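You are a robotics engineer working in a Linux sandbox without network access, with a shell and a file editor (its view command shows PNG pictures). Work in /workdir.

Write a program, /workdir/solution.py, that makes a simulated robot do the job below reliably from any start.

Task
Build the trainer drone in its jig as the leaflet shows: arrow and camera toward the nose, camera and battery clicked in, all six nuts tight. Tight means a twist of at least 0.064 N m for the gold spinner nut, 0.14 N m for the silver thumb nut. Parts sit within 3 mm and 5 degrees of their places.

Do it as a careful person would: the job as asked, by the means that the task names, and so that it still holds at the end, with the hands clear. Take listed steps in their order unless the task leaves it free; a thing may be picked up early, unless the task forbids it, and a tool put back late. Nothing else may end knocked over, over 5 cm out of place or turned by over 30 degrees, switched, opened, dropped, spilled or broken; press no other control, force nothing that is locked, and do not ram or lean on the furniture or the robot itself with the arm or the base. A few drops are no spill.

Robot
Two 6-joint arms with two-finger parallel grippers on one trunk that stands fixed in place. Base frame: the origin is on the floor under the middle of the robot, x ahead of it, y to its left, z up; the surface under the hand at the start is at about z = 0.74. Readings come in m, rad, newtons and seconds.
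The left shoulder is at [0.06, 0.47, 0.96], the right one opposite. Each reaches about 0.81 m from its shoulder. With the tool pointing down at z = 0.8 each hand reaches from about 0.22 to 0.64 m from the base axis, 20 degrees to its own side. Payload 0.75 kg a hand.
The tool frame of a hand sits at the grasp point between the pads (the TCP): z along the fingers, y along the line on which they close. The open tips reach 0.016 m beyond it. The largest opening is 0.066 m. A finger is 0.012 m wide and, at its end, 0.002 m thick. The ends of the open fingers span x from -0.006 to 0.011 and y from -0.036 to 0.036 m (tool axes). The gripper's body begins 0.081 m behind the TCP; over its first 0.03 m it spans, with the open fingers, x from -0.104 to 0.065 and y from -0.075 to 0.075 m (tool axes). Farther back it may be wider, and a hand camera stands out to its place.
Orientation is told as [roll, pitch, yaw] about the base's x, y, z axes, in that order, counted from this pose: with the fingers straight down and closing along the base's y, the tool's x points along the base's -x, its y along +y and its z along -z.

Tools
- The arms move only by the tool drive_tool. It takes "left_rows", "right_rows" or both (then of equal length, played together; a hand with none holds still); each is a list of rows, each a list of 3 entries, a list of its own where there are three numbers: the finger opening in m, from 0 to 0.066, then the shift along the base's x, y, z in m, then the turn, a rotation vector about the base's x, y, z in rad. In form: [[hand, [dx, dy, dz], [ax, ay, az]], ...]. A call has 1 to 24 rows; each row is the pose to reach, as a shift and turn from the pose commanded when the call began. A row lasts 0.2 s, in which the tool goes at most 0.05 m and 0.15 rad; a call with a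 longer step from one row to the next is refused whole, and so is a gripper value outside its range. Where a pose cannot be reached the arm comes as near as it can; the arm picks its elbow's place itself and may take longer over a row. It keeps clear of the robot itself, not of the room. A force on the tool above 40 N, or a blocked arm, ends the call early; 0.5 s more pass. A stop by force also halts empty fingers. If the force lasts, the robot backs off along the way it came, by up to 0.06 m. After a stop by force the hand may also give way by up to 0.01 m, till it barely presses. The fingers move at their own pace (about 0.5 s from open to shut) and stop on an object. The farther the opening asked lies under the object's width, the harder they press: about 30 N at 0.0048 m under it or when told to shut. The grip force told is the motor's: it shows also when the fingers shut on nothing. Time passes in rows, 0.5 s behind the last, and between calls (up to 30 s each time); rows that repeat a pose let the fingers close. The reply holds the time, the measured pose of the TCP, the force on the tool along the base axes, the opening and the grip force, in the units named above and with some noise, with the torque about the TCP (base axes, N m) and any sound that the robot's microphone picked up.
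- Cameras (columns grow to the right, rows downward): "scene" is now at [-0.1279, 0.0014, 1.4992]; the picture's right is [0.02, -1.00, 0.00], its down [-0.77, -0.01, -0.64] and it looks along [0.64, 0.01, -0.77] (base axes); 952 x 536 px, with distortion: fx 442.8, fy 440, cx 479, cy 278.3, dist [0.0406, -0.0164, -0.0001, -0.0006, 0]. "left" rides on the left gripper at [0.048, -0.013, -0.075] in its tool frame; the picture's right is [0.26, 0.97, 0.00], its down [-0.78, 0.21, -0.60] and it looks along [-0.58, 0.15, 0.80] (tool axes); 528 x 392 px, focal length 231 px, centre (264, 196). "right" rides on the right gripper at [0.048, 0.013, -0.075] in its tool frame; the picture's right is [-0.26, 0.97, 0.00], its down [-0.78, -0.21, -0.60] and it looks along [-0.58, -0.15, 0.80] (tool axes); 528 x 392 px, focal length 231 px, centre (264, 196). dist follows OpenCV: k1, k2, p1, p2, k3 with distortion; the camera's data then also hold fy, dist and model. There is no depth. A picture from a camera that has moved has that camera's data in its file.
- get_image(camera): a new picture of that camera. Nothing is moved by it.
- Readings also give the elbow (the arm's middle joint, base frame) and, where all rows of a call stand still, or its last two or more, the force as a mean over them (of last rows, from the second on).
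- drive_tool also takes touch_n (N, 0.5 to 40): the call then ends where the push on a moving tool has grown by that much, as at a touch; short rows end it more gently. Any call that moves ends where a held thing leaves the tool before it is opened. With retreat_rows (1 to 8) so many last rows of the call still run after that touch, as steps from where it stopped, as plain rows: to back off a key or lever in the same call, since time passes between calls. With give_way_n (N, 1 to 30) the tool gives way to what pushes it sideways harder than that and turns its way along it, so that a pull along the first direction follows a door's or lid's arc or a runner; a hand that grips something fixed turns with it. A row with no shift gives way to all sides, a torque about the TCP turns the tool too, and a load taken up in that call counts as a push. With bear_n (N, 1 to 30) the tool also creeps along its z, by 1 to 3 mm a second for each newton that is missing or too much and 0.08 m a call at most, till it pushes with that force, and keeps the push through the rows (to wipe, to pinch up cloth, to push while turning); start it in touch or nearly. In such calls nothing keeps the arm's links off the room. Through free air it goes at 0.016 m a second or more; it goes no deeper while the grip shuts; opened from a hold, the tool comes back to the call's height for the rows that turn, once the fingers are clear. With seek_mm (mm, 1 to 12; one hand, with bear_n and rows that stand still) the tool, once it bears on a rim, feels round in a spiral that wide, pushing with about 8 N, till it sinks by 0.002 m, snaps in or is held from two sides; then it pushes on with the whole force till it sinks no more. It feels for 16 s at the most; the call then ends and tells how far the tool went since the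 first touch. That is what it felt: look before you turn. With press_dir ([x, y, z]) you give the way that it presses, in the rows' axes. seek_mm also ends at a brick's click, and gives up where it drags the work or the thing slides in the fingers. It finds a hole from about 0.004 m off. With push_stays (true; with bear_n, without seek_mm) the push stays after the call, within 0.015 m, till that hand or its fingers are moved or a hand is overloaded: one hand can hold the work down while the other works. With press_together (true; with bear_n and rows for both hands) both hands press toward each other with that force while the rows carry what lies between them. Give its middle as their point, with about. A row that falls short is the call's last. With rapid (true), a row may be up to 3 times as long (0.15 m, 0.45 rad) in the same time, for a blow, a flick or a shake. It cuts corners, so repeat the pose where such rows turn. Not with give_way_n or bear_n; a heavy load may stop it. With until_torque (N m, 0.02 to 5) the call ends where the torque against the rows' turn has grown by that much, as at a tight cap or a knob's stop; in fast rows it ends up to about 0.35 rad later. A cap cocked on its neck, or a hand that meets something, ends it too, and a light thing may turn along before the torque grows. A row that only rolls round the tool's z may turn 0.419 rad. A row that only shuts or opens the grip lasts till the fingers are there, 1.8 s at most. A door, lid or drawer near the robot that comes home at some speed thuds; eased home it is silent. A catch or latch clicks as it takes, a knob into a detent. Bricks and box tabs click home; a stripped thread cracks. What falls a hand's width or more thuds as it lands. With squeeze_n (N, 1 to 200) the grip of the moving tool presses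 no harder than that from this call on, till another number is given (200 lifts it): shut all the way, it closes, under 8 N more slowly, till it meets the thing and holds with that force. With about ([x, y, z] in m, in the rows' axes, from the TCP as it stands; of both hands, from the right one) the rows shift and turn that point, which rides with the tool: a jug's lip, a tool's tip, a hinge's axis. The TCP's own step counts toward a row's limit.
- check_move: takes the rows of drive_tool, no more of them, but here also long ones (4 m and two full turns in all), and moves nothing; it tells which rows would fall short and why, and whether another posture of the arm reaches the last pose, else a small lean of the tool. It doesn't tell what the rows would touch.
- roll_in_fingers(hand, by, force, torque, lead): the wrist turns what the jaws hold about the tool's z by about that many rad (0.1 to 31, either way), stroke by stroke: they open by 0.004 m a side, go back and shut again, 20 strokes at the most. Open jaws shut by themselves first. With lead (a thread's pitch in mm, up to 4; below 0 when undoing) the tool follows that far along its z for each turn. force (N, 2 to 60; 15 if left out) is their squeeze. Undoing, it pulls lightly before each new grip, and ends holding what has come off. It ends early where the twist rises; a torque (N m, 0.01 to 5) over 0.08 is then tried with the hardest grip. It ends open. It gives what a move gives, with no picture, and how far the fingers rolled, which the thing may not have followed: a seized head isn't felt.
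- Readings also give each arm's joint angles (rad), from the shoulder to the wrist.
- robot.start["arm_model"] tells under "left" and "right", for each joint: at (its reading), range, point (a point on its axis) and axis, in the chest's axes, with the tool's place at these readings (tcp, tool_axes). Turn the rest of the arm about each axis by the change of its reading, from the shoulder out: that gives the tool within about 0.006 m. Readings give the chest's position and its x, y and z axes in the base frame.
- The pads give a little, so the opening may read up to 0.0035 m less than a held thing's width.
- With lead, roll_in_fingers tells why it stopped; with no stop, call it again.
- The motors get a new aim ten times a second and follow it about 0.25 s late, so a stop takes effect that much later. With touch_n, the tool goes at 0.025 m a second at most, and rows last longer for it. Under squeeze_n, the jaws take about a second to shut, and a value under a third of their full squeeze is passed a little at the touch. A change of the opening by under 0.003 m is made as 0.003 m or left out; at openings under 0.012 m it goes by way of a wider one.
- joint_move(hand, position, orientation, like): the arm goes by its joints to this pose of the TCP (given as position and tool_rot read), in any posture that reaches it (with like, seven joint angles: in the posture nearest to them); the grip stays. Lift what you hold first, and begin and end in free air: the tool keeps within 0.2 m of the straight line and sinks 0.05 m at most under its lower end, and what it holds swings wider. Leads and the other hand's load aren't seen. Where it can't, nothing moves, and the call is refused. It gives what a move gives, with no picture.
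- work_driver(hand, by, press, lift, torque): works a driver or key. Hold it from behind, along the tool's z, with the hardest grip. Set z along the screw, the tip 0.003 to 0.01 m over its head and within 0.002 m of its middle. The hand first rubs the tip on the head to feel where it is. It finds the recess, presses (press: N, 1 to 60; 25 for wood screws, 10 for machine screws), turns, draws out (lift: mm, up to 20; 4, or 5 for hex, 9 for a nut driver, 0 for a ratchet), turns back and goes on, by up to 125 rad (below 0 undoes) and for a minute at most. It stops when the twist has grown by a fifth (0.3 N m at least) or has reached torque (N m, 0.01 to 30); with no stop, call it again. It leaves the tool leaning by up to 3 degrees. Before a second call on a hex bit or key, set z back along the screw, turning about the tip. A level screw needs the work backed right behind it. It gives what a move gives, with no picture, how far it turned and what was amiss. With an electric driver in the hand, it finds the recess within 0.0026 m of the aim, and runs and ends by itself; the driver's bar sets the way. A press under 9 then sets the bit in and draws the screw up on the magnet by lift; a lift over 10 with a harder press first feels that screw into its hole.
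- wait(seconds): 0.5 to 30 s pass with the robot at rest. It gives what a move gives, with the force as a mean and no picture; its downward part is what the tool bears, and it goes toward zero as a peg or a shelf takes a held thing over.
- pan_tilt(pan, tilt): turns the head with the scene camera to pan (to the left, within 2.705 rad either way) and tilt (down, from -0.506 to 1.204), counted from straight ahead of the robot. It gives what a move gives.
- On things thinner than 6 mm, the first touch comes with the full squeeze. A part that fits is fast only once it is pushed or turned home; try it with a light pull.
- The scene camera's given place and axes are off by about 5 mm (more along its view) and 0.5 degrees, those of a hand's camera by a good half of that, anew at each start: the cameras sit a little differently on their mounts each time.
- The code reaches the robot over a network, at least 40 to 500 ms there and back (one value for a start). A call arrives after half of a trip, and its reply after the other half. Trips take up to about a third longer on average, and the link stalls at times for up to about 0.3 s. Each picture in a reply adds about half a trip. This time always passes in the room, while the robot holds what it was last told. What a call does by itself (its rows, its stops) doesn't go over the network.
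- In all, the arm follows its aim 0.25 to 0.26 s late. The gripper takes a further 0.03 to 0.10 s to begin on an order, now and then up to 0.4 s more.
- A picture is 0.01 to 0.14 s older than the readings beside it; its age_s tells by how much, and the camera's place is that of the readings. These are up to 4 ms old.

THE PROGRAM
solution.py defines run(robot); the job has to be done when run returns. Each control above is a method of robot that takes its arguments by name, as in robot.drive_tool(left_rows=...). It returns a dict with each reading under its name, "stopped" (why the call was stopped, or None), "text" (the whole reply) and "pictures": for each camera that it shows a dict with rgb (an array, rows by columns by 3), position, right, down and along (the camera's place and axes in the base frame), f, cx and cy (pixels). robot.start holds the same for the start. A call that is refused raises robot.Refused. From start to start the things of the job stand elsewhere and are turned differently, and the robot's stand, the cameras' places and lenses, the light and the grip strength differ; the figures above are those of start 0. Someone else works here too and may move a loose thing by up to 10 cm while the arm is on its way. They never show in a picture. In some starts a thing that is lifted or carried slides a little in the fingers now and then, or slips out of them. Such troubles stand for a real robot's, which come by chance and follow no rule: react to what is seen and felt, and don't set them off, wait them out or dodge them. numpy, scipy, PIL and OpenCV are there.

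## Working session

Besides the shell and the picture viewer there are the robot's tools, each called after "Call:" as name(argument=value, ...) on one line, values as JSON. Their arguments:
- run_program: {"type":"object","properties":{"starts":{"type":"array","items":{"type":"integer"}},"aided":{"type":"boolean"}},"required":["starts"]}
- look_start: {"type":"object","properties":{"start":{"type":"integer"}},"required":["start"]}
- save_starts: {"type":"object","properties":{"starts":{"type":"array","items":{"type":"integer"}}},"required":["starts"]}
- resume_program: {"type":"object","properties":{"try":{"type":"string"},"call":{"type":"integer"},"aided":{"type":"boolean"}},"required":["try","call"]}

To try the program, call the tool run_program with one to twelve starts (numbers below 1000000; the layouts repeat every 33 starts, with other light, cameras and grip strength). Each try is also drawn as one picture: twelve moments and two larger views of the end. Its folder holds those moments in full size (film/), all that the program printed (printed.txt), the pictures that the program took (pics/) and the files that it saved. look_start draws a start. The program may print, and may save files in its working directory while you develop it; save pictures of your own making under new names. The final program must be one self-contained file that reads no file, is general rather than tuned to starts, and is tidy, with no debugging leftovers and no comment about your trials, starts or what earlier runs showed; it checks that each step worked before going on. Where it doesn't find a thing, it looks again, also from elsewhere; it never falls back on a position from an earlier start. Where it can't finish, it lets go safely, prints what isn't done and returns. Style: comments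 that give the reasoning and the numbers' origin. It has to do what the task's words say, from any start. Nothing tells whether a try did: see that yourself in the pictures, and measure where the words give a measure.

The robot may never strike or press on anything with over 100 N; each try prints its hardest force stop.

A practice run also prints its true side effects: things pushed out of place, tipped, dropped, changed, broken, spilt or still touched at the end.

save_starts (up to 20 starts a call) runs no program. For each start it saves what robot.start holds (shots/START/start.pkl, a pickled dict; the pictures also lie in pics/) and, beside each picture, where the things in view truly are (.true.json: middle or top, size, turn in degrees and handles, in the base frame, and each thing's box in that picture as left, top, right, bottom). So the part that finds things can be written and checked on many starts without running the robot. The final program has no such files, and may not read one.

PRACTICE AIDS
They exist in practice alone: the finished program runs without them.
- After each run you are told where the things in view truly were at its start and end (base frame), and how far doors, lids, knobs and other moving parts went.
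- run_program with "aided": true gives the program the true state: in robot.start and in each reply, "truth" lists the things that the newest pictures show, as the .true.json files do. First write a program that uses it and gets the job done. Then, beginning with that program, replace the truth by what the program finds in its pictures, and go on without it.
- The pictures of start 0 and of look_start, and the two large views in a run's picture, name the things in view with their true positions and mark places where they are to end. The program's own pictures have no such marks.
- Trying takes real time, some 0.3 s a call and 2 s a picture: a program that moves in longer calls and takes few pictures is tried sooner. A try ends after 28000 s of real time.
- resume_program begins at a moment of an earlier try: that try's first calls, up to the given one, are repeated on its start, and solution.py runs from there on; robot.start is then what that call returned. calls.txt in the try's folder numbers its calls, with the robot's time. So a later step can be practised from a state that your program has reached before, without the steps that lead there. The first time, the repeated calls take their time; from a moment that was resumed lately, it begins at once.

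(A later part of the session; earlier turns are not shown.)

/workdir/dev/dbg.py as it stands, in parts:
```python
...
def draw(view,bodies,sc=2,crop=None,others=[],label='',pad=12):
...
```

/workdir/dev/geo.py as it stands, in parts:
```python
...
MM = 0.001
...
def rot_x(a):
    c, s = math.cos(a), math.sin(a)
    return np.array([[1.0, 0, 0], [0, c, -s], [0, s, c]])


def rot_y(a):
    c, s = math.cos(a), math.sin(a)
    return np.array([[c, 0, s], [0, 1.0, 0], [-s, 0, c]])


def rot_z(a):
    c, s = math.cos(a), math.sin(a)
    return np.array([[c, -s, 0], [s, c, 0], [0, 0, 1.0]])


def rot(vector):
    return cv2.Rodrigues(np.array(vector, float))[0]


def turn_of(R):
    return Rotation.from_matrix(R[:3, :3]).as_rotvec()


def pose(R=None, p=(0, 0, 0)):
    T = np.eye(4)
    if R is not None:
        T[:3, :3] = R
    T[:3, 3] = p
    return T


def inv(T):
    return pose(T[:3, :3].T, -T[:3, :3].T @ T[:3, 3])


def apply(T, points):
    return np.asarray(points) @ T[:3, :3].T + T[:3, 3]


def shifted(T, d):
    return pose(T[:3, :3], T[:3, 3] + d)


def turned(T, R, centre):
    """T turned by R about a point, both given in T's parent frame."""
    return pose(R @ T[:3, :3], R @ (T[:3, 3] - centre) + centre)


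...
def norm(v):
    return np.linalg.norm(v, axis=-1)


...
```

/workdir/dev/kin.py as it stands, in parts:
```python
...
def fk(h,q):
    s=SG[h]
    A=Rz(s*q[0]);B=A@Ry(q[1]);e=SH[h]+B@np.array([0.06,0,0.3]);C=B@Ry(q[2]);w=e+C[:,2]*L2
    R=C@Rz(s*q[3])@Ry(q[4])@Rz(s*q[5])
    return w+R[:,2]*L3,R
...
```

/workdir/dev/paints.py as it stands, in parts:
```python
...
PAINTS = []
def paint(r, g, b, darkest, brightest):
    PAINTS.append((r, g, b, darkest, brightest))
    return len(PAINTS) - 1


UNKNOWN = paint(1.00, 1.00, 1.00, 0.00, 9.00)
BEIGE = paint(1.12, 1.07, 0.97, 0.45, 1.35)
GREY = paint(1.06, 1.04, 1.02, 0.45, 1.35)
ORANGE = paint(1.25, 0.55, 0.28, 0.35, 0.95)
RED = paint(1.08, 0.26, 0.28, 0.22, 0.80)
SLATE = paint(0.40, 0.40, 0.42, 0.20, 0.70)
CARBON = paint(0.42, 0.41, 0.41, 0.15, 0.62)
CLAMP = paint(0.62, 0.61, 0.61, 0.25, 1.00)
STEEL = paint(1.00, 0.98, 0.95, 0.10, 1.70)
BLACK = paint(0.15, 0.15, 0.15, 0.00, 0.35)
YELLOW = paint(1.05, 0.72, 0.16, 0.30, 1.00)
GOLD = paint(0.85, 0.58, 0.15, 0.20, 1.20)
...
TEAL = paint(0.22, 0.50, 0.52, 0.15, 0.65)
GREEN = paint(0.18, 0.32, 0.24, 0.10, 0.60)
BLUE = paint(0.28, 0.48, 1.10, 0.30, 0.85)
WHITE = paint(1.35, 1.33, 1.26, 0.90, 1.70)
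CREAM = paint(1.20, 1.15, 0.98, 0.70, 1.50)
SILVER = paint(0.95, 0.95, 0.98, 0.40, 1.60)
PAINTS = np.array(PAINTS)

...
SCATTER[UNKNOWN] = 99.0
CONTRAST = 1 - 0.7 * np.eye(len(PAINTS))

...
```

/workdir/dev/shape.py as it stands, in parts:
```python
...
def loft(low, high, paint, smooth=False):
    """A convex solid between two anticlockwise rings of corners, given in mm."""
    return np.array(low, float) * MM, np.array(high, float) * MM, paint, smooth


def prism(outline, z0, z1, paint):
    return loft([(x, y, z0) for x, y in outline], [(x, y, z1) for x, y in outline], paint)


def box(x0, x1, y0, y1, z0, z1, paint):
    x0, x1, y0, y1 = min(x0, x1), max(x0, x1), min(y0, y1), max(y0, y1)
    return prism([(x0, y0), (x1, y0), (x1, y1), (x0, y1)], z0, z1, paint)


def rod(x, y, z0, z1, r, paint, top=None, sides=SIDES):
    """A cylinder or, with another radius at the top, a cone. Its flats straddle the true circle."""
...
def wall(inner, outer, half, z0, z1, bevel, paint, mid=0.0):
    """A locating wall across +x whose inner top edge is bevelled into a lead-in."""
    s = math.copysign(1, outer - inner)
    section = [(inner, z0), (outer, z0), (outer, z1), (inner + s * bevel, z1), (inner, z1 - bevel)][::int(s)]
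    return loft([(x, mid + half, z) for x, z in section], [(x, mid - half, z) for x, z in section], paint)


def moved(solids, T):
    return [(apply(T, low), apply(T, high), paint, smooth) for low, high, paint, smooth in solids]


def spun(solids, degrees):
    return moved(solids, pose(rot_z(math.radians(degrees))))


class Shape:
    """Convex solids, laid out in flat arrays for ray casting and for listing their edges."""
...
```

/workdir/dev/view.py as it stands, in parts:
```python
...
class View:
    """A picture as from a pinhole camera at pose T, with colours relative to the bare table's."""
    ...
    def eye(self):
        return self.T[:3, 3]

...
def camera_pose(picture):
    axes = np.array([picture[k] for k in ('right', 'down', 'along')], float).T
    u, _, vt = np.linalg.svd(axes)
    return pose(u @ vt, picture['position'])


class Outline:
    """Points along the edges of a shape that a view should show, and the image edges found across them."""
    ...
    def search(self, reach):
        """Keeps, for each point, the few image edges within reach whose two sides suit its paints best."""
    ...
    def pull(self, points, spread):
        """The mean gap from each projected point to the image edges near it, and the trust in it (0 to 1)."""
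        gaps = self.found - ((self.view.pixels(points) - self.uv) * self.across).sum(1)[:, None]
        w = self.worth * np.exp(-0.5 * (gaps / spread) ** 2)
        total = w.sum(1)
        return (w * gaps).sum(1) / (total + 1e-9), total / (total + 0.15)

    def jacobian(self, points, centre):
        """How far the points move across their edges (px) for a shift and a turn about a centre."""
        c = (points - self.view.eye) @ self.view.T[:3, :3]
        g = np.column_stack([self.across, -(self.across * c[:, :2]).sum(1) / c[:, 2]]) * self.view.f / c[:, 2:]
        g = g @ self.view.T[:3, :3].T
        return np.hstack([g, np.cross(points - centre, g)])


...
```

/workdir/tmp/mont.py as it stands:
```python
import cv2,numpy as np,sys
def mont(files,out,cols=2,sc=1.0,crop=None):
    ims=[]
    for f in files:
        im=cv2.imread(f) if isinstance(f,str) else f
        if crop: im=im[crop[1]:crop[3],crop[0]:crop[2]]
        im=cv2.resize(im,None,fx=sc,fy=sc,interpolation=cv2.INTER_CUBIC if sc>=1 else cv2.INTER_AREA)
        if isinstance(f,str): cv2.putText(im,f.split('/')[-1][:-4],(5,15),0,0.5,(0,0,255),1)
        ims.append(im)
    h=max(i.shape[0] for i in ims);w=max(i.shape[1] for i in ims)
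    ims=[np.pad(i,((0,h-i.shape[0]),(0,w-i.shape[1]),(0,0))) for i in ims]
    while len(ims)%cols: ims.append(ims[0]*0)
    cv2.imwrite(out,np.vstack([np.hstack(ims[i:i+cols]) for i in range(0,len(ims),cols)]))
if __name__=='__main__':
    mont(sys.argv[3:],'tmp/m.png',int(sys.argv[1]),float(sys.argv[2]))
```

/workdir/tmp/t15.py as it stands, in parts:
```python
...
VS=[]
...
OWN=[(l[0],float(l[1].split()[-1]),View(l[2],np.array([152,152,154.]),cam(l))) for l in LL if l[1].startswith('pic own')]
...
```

View /workdir/tmp/m.png

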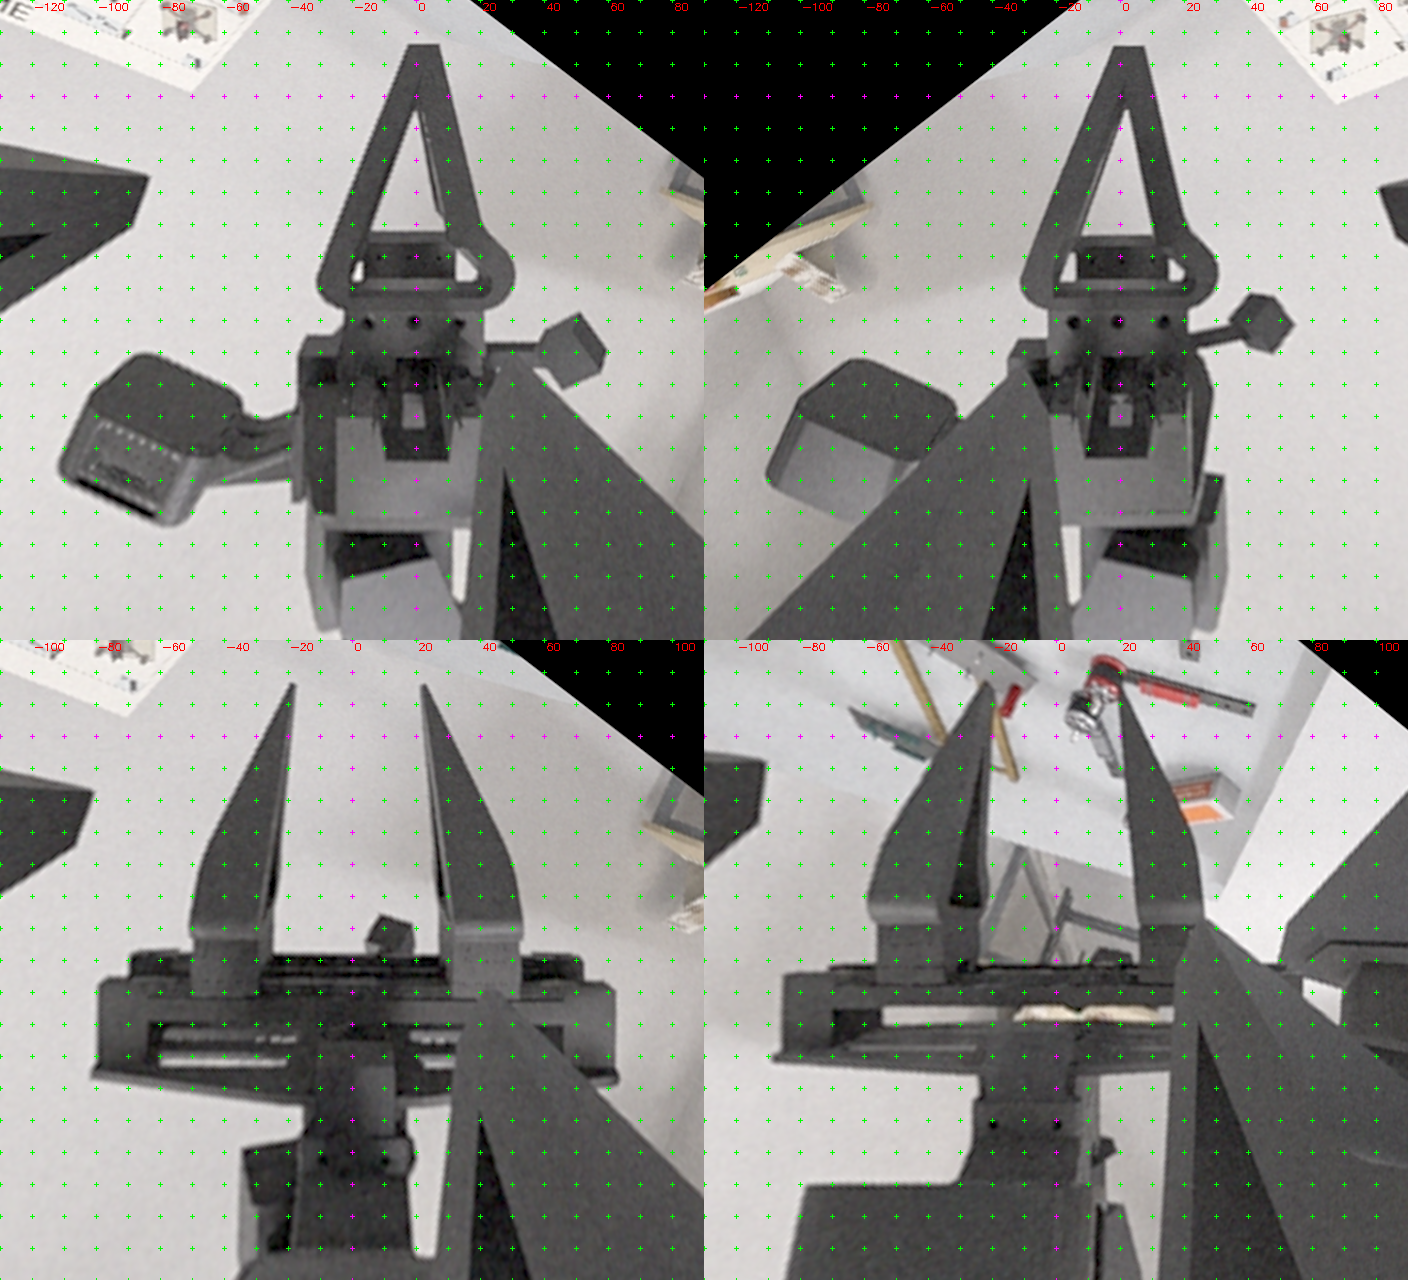

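```bash
cd /workdir; python3 - <<'E'
s=open('dev/paints.py').read()
s=s.replace("PAINTS = np.array(PAINTS)","FINGER = paint(0.25, 0.25, 0.25, 0.00, 0.45)\nPAINTS = np.array(PAINTS)")
open('dev/paints.py','w').write(s)
E
cat > tmp/t16.py <<'E'
from t15 import *
def finger(p,w):
    def ring(z,x0,x1,y0,y1): return [(x0,y0,z),(x1,y0,z),(x1,y1,z),(x0,y1,z)]
    A=ring(16,p['a0'],p['a1'],p['a2'],p['a3']);B=ring(-28,p['b0'],p['b1'],p['b2'],p['b3'])
    S=[]
    for s in(1,-1):
        f=lambda r:[(x,s*(y+w*500),z) for x,y,z in r][::s]
        S.append(loft(f(B),f(A),FINGER))
    return S
def rest(w):
    S=[]
    for s in(1,-1):
        f=lambda r:[(x,s*(y+w*500),z) for x,y,z in r][::s]
        ring=lambda z,x0,x1,y0,y1:[(x0,y0,z),(x1,y0,z),(x1,y1,z),(x0,y1,z)]
        S.append(loft(f(ring(-62,-32,26,5,32)),f(ring(-22,-19,17.5,2.5,22)),FINGER))
    return Shape(S)
p=dict(a0=-2.5,a1=7,a2=0,a3=1.5,b0=-19,b1=16.5,b2=4,b3=22)
L1=[l for l in pickle.load(open('runs/007_start1/log.pkl','rb')) if l[1].startswith('pic own')]
groups=[[(w,v) for g,w,v in OWN if g==h] for h in('left','right')]
for h in('left','right'): groups.append([(float(l[1].split()[-1]),View(l[2],np.array([152,152,154.]),inv(pose(l[3][1],l[3][0]))@camera_pose(l[2]))) for l in L1 if l[0]==h])
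groups+=[[(0.04,VS[i])] for i in(1,3,5,7,9,11)]
Ts=[np.eye(4) for g in groups];free=list(p)
for it,r in enumerate((12,10,8,6,4,3,2,2,2)):
    n=len(free)+6*len(groups);H=np.zeros((n,n));g=np.zeros(n);H[:8,:8]=np.eye(8)*(100 if it<2 else .1);out=[]
    for k,G in enumerate(groups):
        T=Ts[k];sl=slice(8+6*k,14+6*k);K=np.diag(1/np.array([.002]*3+[.01]*3)**2);H[sl,sl]+=K;g[sl]-=K@np.r_[T[:3,3],turn_of(T)];m=[]
        for w,v in G:
            S=Shape(finger(p,w));D=[Shape(finger({**p,q:p[q]+.01},w)) for q in free]
            o=Outline(v,S,T,[(rest(w),T)],400);o.weight=1.0*(o.paints[0]!=o.paints[1])*(o.points[:,2]>-0.018);o.search(r);P=apply(T,o.points);sp=max(.6,.35*r);gap,tr=o.pull(P,sp);J=np.zeros((len(P),n));J[:,sl]=o.jacobian(P,T[:3,3])
            J[:,:8]=np.array([(((d.a[o.edge]*(1-o.share[:,None])+d.b[o.edge]*o.share[:,None])-o.points)@T[:3,:3].T*J[:,sl][:,:3]).sum(1)/0.01 for d in D]).T
            W=tr*o.weight*min(1,o.step/6)/(0.7*sp)**2;H+=J.T@(J*W[:,None]);g+=J.T@(gap*W);m.append((tr@o.weight/o.weight.sum(),np.sqrt((gap**2@W)/W.sum())))
        out.append(np.mean(m,0).round(2))
    d=np.linalg.solve(H,g)
    for q,x in zip(free,d): p[q]+=x
    for k in range(len(groups)): e=d[8+6*k:14+6*k];Ts[k]=shifted(turned(Ts[k],rot(e[3:]),Ts[k][:3,3]),e[:3])
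print({k:round(float(v),2) for k,v in p.items()},np.sqrt(np.diag(np.linalg.inv(H)))[:8].round(2))
for T,o in zip(Ts,out): print((T[:3,3]*1e3).round(1),(turn_of(T)*1e3).round(0),o)
mont([draw(groups[k][i][1],[(Shape(finger(p,groups[k][i][0])),Ts[k])],sc=1.4) for k,i in((0,0),(0,3),(3,1),(3,5))],'tmp/m.png',2,1)
E
cd /workdir; PYTHONPATH=tmp python3 tmp/t16.py
```

```text
Traceback (most recent call last):
  File "/workdir/tmp/t16.py", line 1, in <module>
    from t15 import *
  File "/workdir/tmp/t15.py", line 2, in <module>
    from dbg import *
  File "/workdir/dev/dbg.py", line 1, in <module>
    from view import *
  File "/workdir/dev/view.py", line 1, in <module>
    from shape import *
  File "/workdir/dev/shape.py", line 1, in <module>
    from geo import *
  File "/workdir/dev/geo.py", line 3, in <module>
    import cv2
ModuleNotFoundError: No module named 'cv2'
```

View /workdir/tmp/m.png

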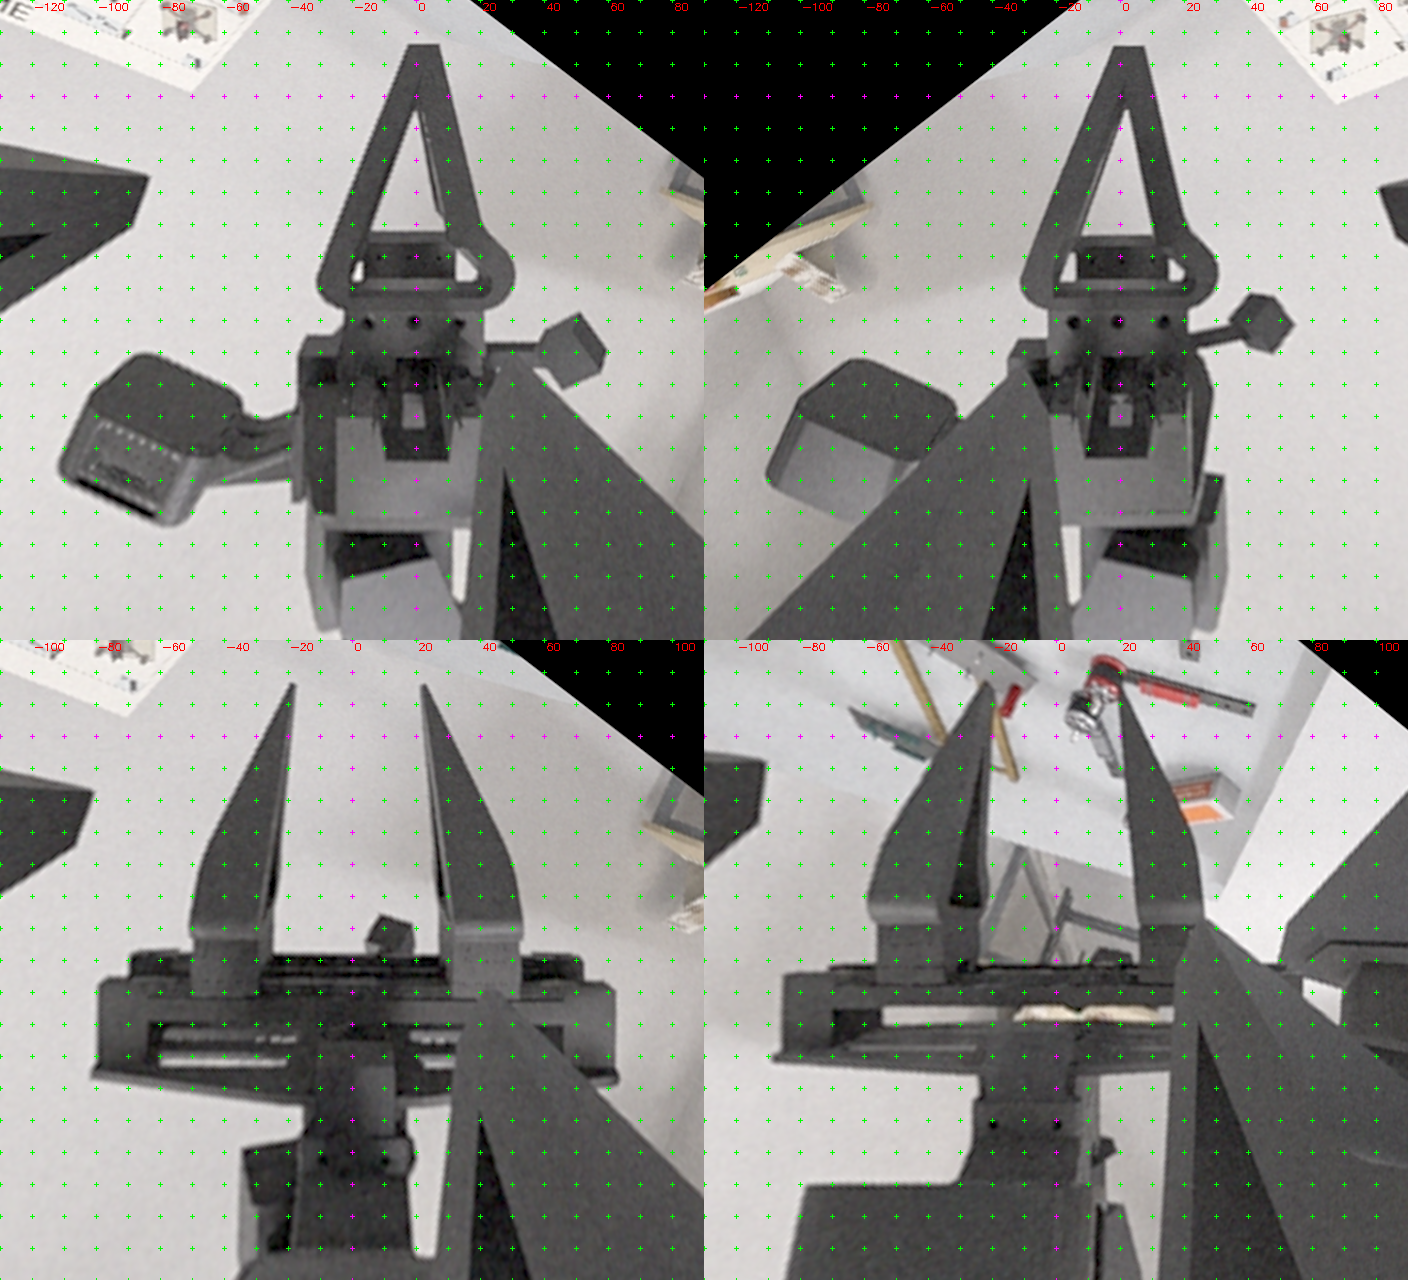

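```bash
cd /workdir; python3 tmp/t16.py
```

```text
{'a0': -1.75, 'a1': 8.19, 'a2': -0.01, 'a3': 1.17, 'b0': -18.11, 'b1': 16.77, 'b2': 4.53, 'b3': 20.57} [0.62 0.62 0.03 0.09 0.64 0.63 0.06 0.16]
[-0.5  0.3  1.9] [  1.  -4. -19.] [0.81 0.43]
[-0.1  0.5  1.6] [-4. -4. -1.] [0.74 0.44]
[0.7 1.6 0.2] [-8. -8. -3.] [0.59 0.42]
[ 1.9 -1.7  0.7] [-0.  0. -1.] [0.72 0.42]
[-1.1 -0.4  0.3] [1. 5. 3.] [0.85 0.11]
[-0.7  0.4 -0.6] [ 2.  4. -2.] [0.85 0.12]
[-0.6  1.6  0.2] [-6.  1.  5.] [0.85 0.12]
[ 0.4  0.1 -0.7] [-5. -1.  7.] [0.85 0.11]
[-0.4  0.6 -0.3] [ 0. -3.  1.] [0.85 0.1 ]
[ 0.6 -0.3 -0.9] [ 5.  3. 12.] [0.85 0.11]
```

View /workdir/tmp/m.png

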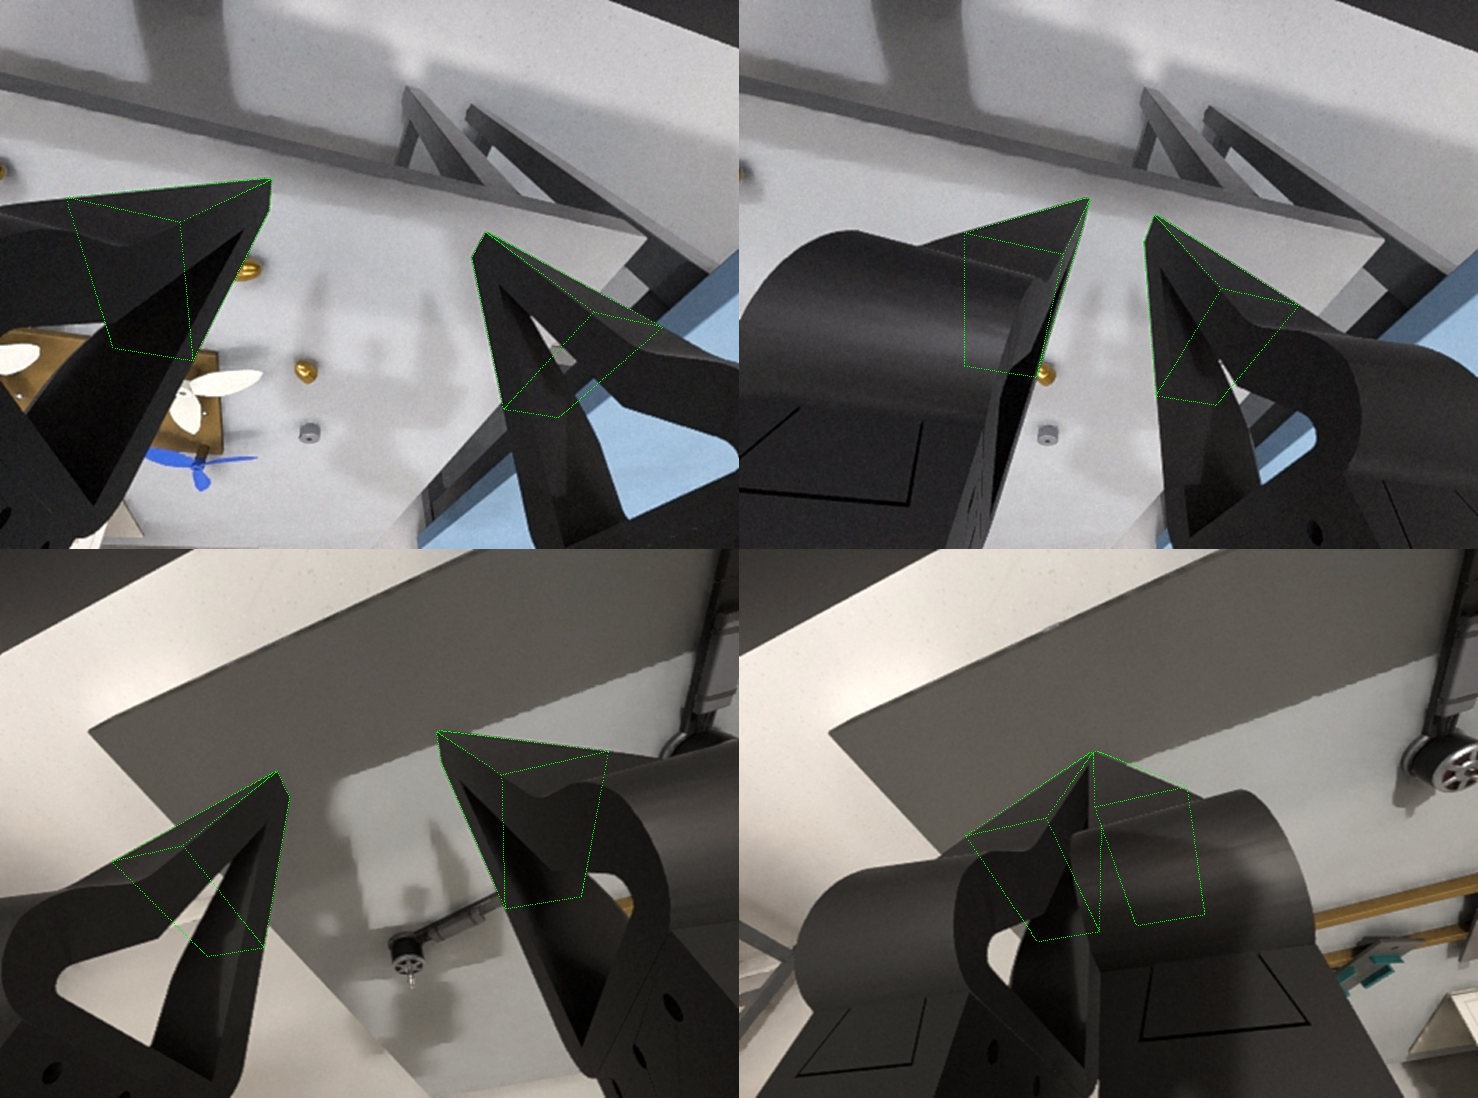

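```bash
cd /workdir
python3 - <<'E'
import sys;sys.path.insert(0,'tmp')
from mont import *
mont([cv2.imread(f'shots/{s}/pics/000_scene.png') for s in range(1,33,2)],'tmp/m.png',4,0.62,(130,50,830,420))
E
```

```text
(no output)
```

View /workdir/tmp/m.png

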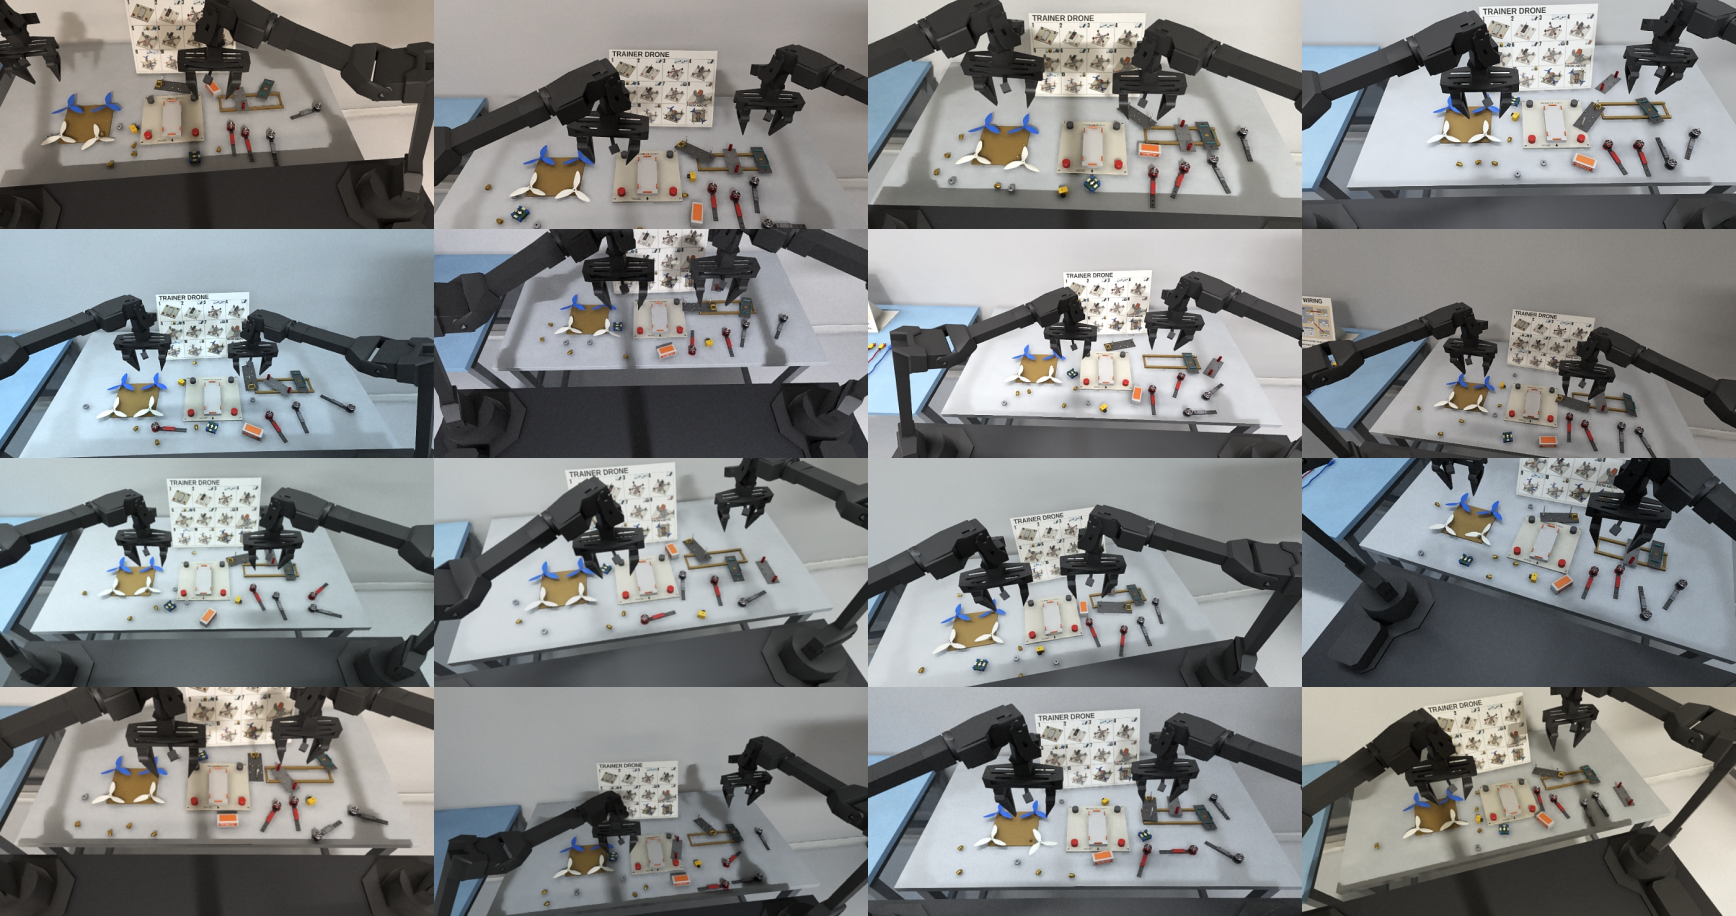

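```bash
cd /workdir; python3 - <<'E'
s=open('dev/paints.py').read()
s=s.replace("CONTRAST = 1 - 0.7 * np.eye(len(PAINTS))","""# An edge between two faces of one paint is faint; on the curved parts it is only a seam of the model.
CONTRAST = 1 - 0.7 * np.eye(len(PAINTS))
CONTRAST[(BLUE, WHITE, GOLD, FINGER), (BLUE, WHITE, GOLD, FINGER)] = 0""")
open('dev/paints.py','w').write(s)
E
cat > dev/parts.py <<'E'
from view import *
#--
# The kit as measured in the cameras' pictures, in mm. Each part's z runs up from its underside as it sits in the
# drone, and x runs to the tail (for a motor arm: out to the motor).
TABLE = 0.74
STUD_X, MOTOR_X, SOCKET_X = 52.0, 123.5, -74.5
DECK, PLATE, BAR, TUBE, MOTOR, HUB = 24.0, 2.5, 5.0, 31.0, 25.0, 7.0
STUD_TOP, SHAFT_TOP = 54.0, 41.0


def hole(x, y, z0, z1, r, paint=BLACK):
    """A bore, drawn as a plug that just shows at both ends."""
    return rod(x, y, z0 - 0.02, z1 + 0.02, r, paint, sides=12)


def fence(x, y, long_x, long_y, thick, z0, z1, bevel, paint):
    """Four walls round a pocket of half sizes x and y."""
    half = [wall(x, x + thick, long_x, z0, z1, bevel, paint)] + spun([wall(y, y + thick, long_y, z0, z1, bevel, paint)], 90)
    return half + spun(half, 180)


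def jig_solids():
    def tab(inner, half, mid, degrees):
        return spun([wall(inner, inner + 3.8, half, DECK, DECK + 6, 2, ORANGE, mid)], degrees)

    solids = [box(-112, 112, -112, 112, 0, 8, BEIGE), box(-92.4, 68.3, -32.4, 32.4, 8, DECK, GREY)]
    solids += tab(64.6, 14, 0, 0) + tab(88.2, 14, 0, 180)
    for s in (-1, 1):
        solids += [rod(-83.1, s * 83.1, 8, DECK + PLATE, 12.5, RED), rod(83.1, s * 83.1, 8, DECK + PLATE, 12.5, SLATE)]
        solids += tab(28.45, 7.8, s * 67.7, s * 90) + tab(28.45, 7.8, -s * 52.9, s * 90)
    return solids


def bottom_solids():
    solids = [box(-88, 64, -28, 28, 0, PLATE, CARBON)]
    solids += [rod(x, 0, PLATE, STUD_TOP, 2.4, STEEL, sides=12) for x in (-STUD_X, STUD_X)]
    for degrees in (45, 135, 225, 315):
        solids += spun([rod(r, 0, PLATE, 7.0, 2.0, STEEL, sides=8) for r in (17.1, 31.1)], degrees)
    return solids + moved(fence(9.4, 11.5, 8.9, 8.4, 2.8, PLATE, 8.0, 1.0, YELLOW), pose(None, (SOCKET_X * MM, 0, 0)))


def arm_solids(sleeve, ring):
    m = MOTOR_X
    return [box(10.6, m - 8, -6.9, 6.9, 0, BAR, CARBON), hole(17.1, 0, 0, BAR, 2.2), hole(31.1, 0, 0, BAR, 2.2),
            box(52.2, 97.0, -6.95, 6.95, BAR, 11.4, sleeve), rod(m, 0, 0, BAR, 15.1, CARBON),
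            rod(m, 0, BAR, 7.5, 15.2, ring), rod(m, 0, 7.5, 23, 13.5, BLACK), rod(m, 0, 23, MOTOR, 13.6, ring),
            rod(m, 0, MOTOR, MOTOR + 0.02, 11.4, UNKNOWN), rod(m, 0, MOTOR, SHAFT_TOP, 2.4, STEEL, sides=12)]


def clamp_solids():
    solids = [box(-61, 61, -24, 24, 0, 2, CLAMP)]
    for s in (-1, 1):
        solids += [rod(s * STUD_X, 0, 2, TUBE, 5.7, RED), hole(s * STUD_X, 0, 0, TUBE, 2.8)]
        solids += [rod(s * 15.25, y, 2, 11.5, 1.2, STEEL, sides=6) for y in (-15.25, 15.25)]
    return solids


def camera_solids():
    lens = moved([rod(0, 0, 8.7, 17.8, 6.7, BLACK)], pose(rot_y(-math.pi / 2), (0, 0, 16.4 * MM)))
    screws = moved([hole(0, 0, -10.6, 10.6, 1.7, UNKNOWN)], pose(rot_x(math.pi / 2), (0, 0, 16.4 * MM)))
    return [box(-8.7, 8.7, -10.6, 10.6, 0, 26.7, YELLOW)] + lens + screws


def board_solids():
    solids = [box(-18.55, 18.55, -18.55, 18.55, 2.9, 14.4, GREEN), box(-8.4, 8.4, -8.4, 8.4, 14.4, 15.7, BLACK),
              box(12.3, 18.6, -4, 4, 14.4, 16.2, WHITE), box(0.4, 7.6, -2.35, 2.35, 15.7, 15.75, WHITE),
              prism([(-8.6, 0), (0.4, -6.3), (0.4, 6.3)], 15.7, 15.75, WHITE)]
    for s in (-1, 1):
        solids.append(box(-6, 6, s * 12, s * 18, 14.4, 16.4, CREAM))
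        for y in (-15.25, 15.25):
            solids += [rod(s * 15.25, y, 0, 16.3, 3.7, BLUE, sides=12), hole(s * 15.25, y, 0, 16.3, 1.5)]
    return solids


def tray_solids():
    return ([box(-63, 63, -22, 22, 0, PLATE, CARBON), box(-4.2, 4.2, -6.1, 6.1, PLATE, PLATE + 0.3, YELLOW)]
            + [hole(x, 0, 0, PLATE, 3.0, UNKNOWN) for x in (-STUD_X, STUD_X)]
            + fence(36.5, 18, 14.4, 20, 3.1, PLATE, 10, 1.1, TEAL))


def battery_solids():
    return [box(-35.3, 35.3, -17, 17, 0, 31.3, GREY), box(-27.8, 27.8, -12.7, 12.7, 31, 32, ORANGE),
            box(-30, 30, -17.5, 17.5, 9.6, 24.7, ORANGE)]


def thumb_solids():
    return [rod(0, 0, 0, 3, 6, SILVER), rod(0, 0, 3, 13, 9.8, SILVER), hole(0, 0, 0, 13, 2.5)]


def spinner_solids():
    profile = [(0, 6.9), (10, 6.9), (13.4, 5.9), (18.4, 3.0), (19.8, 0.8)]
    return ([rod(0, 0, z0, z1, r0, GOLD, r1, 16) for (z0, r0), (z1, r1) in zip(profile, profile[1:])]
            + [hole(0, 0, 0, 1, 2.5)])


def propeller_solids(paint, hand):
    # Sections of a blade: its radius, then y and z of the low edge and of the high edge.
    sections = [(6, -4.2, 1.9, 4.5, 6.1), (14, -5.9, 1.3, 7.9, 6.6), (24, -8.1, 1.4, 11.3, 6.7),
                (34, -8.0, 2.1, 11.4, 6.7), (46, -7.1, 3.1, 8.8, 6.0), (56, -5.8, 4.0, 4.9, 5.6), (63.5, -2.0, 4.8, -1.3, 4.8)]
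    blade = []
    for (x0, a0, za0, b0, zb0), (x1, a1, za1, b1, zb1) in zip(sections, sections[1:]):
        ring = np.array([(x0, a0, za0), (x1, a1, za1), (x1, b1, zb1), (x0, b0, zb0)])[::hand] * (1, hand, 1)
        blade.append(loft(ring - (0, 0, 0.3), ring + (0, 0, 0.3), paint))
    return [rod(0, 0, 0, HUB, 6.3, paint), hole(0, 0, 0, HUB, 2.55, UNKNOWN)] + blade + spun(blade, 120) + spun(blade, 240)


UPRIGHT = [np.eye(3)]
ON_SIDE = [rot_x(math.pi / 2), rot_x(-math.pi / 2)]
ON_END = [rot_y(math.pi / 2), rot_y(-math.pi / 2)]
UPTURNED = [rot_x(math.pi)]


class Kind:
    """A sort of part.

    key: the paint by which it is spotted. fold: how often it repeats round its z (0: it is round).
    rests: how it usually lies; falls: how else it may lie after a fall. slants: it may lean on other things.
    """

    def __init__(self, name, solids, key, fold=1, rests=UPRIGHT, falls=(), slants=False):
        self.name, self.shape, self.key, self.fold, self.slants = name, Shape(solids), key, fold, slants
        self.rests, self.falls = list(rests), list(falls)

    def resting(self, R, xy=(0, 0)):
        """Its pose when it lies on the table, turned by R, with its middle over xy."""
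        corners = np.vstack([self.shape.a, self.shape.b]) @ R.T
        return pose(R, (*(xy - (R @ self.shape.middle)[:2]), TABLE - corners[:, 2].min()))


JIG = Kind('jig', jig_solids(), RED)
BOTTOM = Kind('bottom plate', bottom_solids(), YELLOW, falls=ON_SIDE, slants=True)
RED_ARM = Kind('red motor arm', arm_solids(RED, RED), BLACK, falls=ON_SIDE)
GREY_ARM = Kind('grey motor arm', arm_solids(SLATE, SILVER), BLACK, falls=ON_SIDE)
CLAMP_PLATE = Kind('clamp plate', clamp_solids(), RED, 2, falls=ON_SIDE, slants=True)
CAMERA = Kind('camera', camera_solids(), YELLOW, rests=ON_SIDE + UPRIGHT, falls=ON_END + UPTURNED)
BOARD = Kind('autopilot board', board_solids(), BLUE, falls=ON_SIDE + ON_END + UPTURNED)
TRAY = Kind('battery plate', tray_solids(), TEAL, 2, falls=UPTURNED, slants=True)
THUMB_NUT = Kind('thumb nut', thumb_solids(), SILVER, 0, falls=ON_SIDE[:1])
BATTERY = Kind('battery', battery_solids(), ORANGE, 2, falls=ON_SIDE[:1] + UPTURNED)
BLUE_PROP = Kind('blue propeller', propeller_solids(BLUE, 1), BLUE, 3, slants=True)
WHITE_PROP = Kind('white propeller', propeller_solids(WHITE, -1), WHITE, 3, slants=True)
SPINNER = Kind('spinner nut', spinner_solids(), GOLD, 0, rests=ON_SIDE[:1] + UPRIGHT)
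KIT = {BOTTOM: 1, RED_ARM: 2, GREY_ARM: 2, CLAMP_PLATE: 1, CAMERA: 1, BOARD: 1, TRAY: 1, BATTERY: 1,
       BLUE_PROP: 2, WHITE_PROP: 2, SPINNER: 4, THUMB_NUT: 2}
E
cat > dev/arm.py <<'E'
from parts import *
#--
# Both arms, from robot.start["arm_model"]: waist, shoulder, elbow, forearm roll, wrist pitch, wrist roll.
SHOULDER = {'left': np.array([0.0598, 0.47, 0.96]), 'right': np.array([0.0598, -0.47, 0.96])}
MIRROR = {'left': -1, 'right': 1}
UPPER_ARM, CRANK, FOREARM, WRIST = math.hypot(0.3, 0.06), math.atan2(0.06, 0.3), 0.3, 0.2
# The joints' ranges, less a margin for their offsets and slack. The elbow and the wrist also keep a bend, as
# near a straight joint a small step of the tool is a large one for the arm.
LOWEST = np.array([-1.2, -0.9, 0.62, -2.0, 0.25, -2.95])
HIGHEST = np.array([1.9, 1.17, 2.6, 2.0, 2.1, 2.95])
DOWN = np.diag([-1.0, 1.0, -1.0])
WIDEST = 0.066


def forward(side, q):
    s = MIRROR[side]
    upper = rot_z(s * q[0]) @ rot_y(q[1])
    fore = upper @ rot_y(q[2])
    R = fore @ rot_z(s * q[3]) @ rot_y(q[4]) @ rot_z(s * q[5])
    return pose(R, SHOULDER[side] + upper @ (0.06, 0, 0.3) + fore[:, 2] * FOREARM + R[:, 2] * WRIST)


def inverse(side, T):
    """The joint angles for one tool pose or a stack of them. Out of reach, the elbow comes out straight."""
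    s, R = MIRROR[side], T[..., :3, :3]
    w = T[..., :3, 3] - R[..., 2] * WRIST - SHOULDER[side]
    d = np.clip(norm(w), 0.05, UPPER_ARM + FOREARM - 1e-9)
    waist = np.arctan2(w[..., 1], w[..., 0])
    shoulder = (np.arctan2(norm(w[..., :2]), w[..., 2]) - CRANK
                - np.arccos((UPPER_ARM ** 2 + d ** 2 - FOREARM ** 2) / (2 * UPPER_ARM * d)))
    elbow = CRANK + np.arccos((d ** 2 - UPPER_ARM ** 2 - FOREARM ** 2) / (2 * UPPER_ARM * FOREARM))
    ca, sa, cb, sb = (f(a)[..., None] for a in (waist, shoulder + elbow) for f in (np.cos, np.sin))
    out, y = ca * R[..., 0, :] + sa * R[..., 1, :], ca * R[..., 1, :] - sa * R[..., 0, :]
    x, z = cb * out - sb * R[..., 2, :], sb * out + cb * R[..., 2, :]
    return np.stack([s * waist, shoulder, elbow, s * np.arctan2(y[..., 2], x[..., 2]),
                     np.arccos(np.clip(z[..., 2], -1, 1)), s * np.arctan2(z[..., 1], -z[..., 0])], -1)


def tool_turn(heading, lean):
    """The tool leaning from straight down toward a heading, with its camera on the low side."""
    return rot_z(heading) @ rot_y(-lean) @ DOWN


# A finger in sections along the tool's z: z, then its x and its y (from the inner face of the tip), in mm.
FINGER_SECTIONS = np.array([(16, -1.75, 8.19, 0, 1.17), (-28, -18.1, 16.8, 4.53, 20.6), (-42, -23.3, 19.8, 6.0, 25.5),
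                            (-62, -31, 22, 8.0, 27.5), (-82, -22, 21, 9.0, 28)])


def finger_solids(width):
    rings = [[(x0, y0, z), (x1, y0, z), (x1, y1, z), (x0, y1, z)] for z, x0, x1, y0, y1 in FINGER_SECTIONS]
    one = [loft(low, high, FINGER) for high, low in zip(rings, rings[1:])]
    one += moved([rod(0, 0, 7, 27.5, 10.3, FINGER, sides=12)], pose(rot_x(-math.pi / 2), (18.7 * MM, 0, -53 * MM)))
    one = moved(one, pose(None, (0, width / 2, 0)))
    return one + [(low[::-1] * (1, -1, 1), high[::-1] * (1, -1, 1), paint, smooth) for low, high, paint, smooth in one]
E
cat > tmp/t17.py <<'E'
from t15 import *
from arm import *
mont([draw(OWN[i][2],[(Shape(finger_solids(OWN[i][1])),np.eye(4))],sc=1.0) for i in(0,2,4,7,9,11)],'tmp/m.png',3,1)
q=np.array([.3,.7,1.2,.4,.9,-1.]);print(inverse('left',forward('left',q)),kin.fk('left',q)[0],forward('left',q)[:3,3])
E
python3 tmp/t17.py
```

```text
[ 0.3  0.7  1.2  0.4  0.9 -1. ] [0.6093 0.2362 0.8771] [0.6093 0.2362 0.8771]
```

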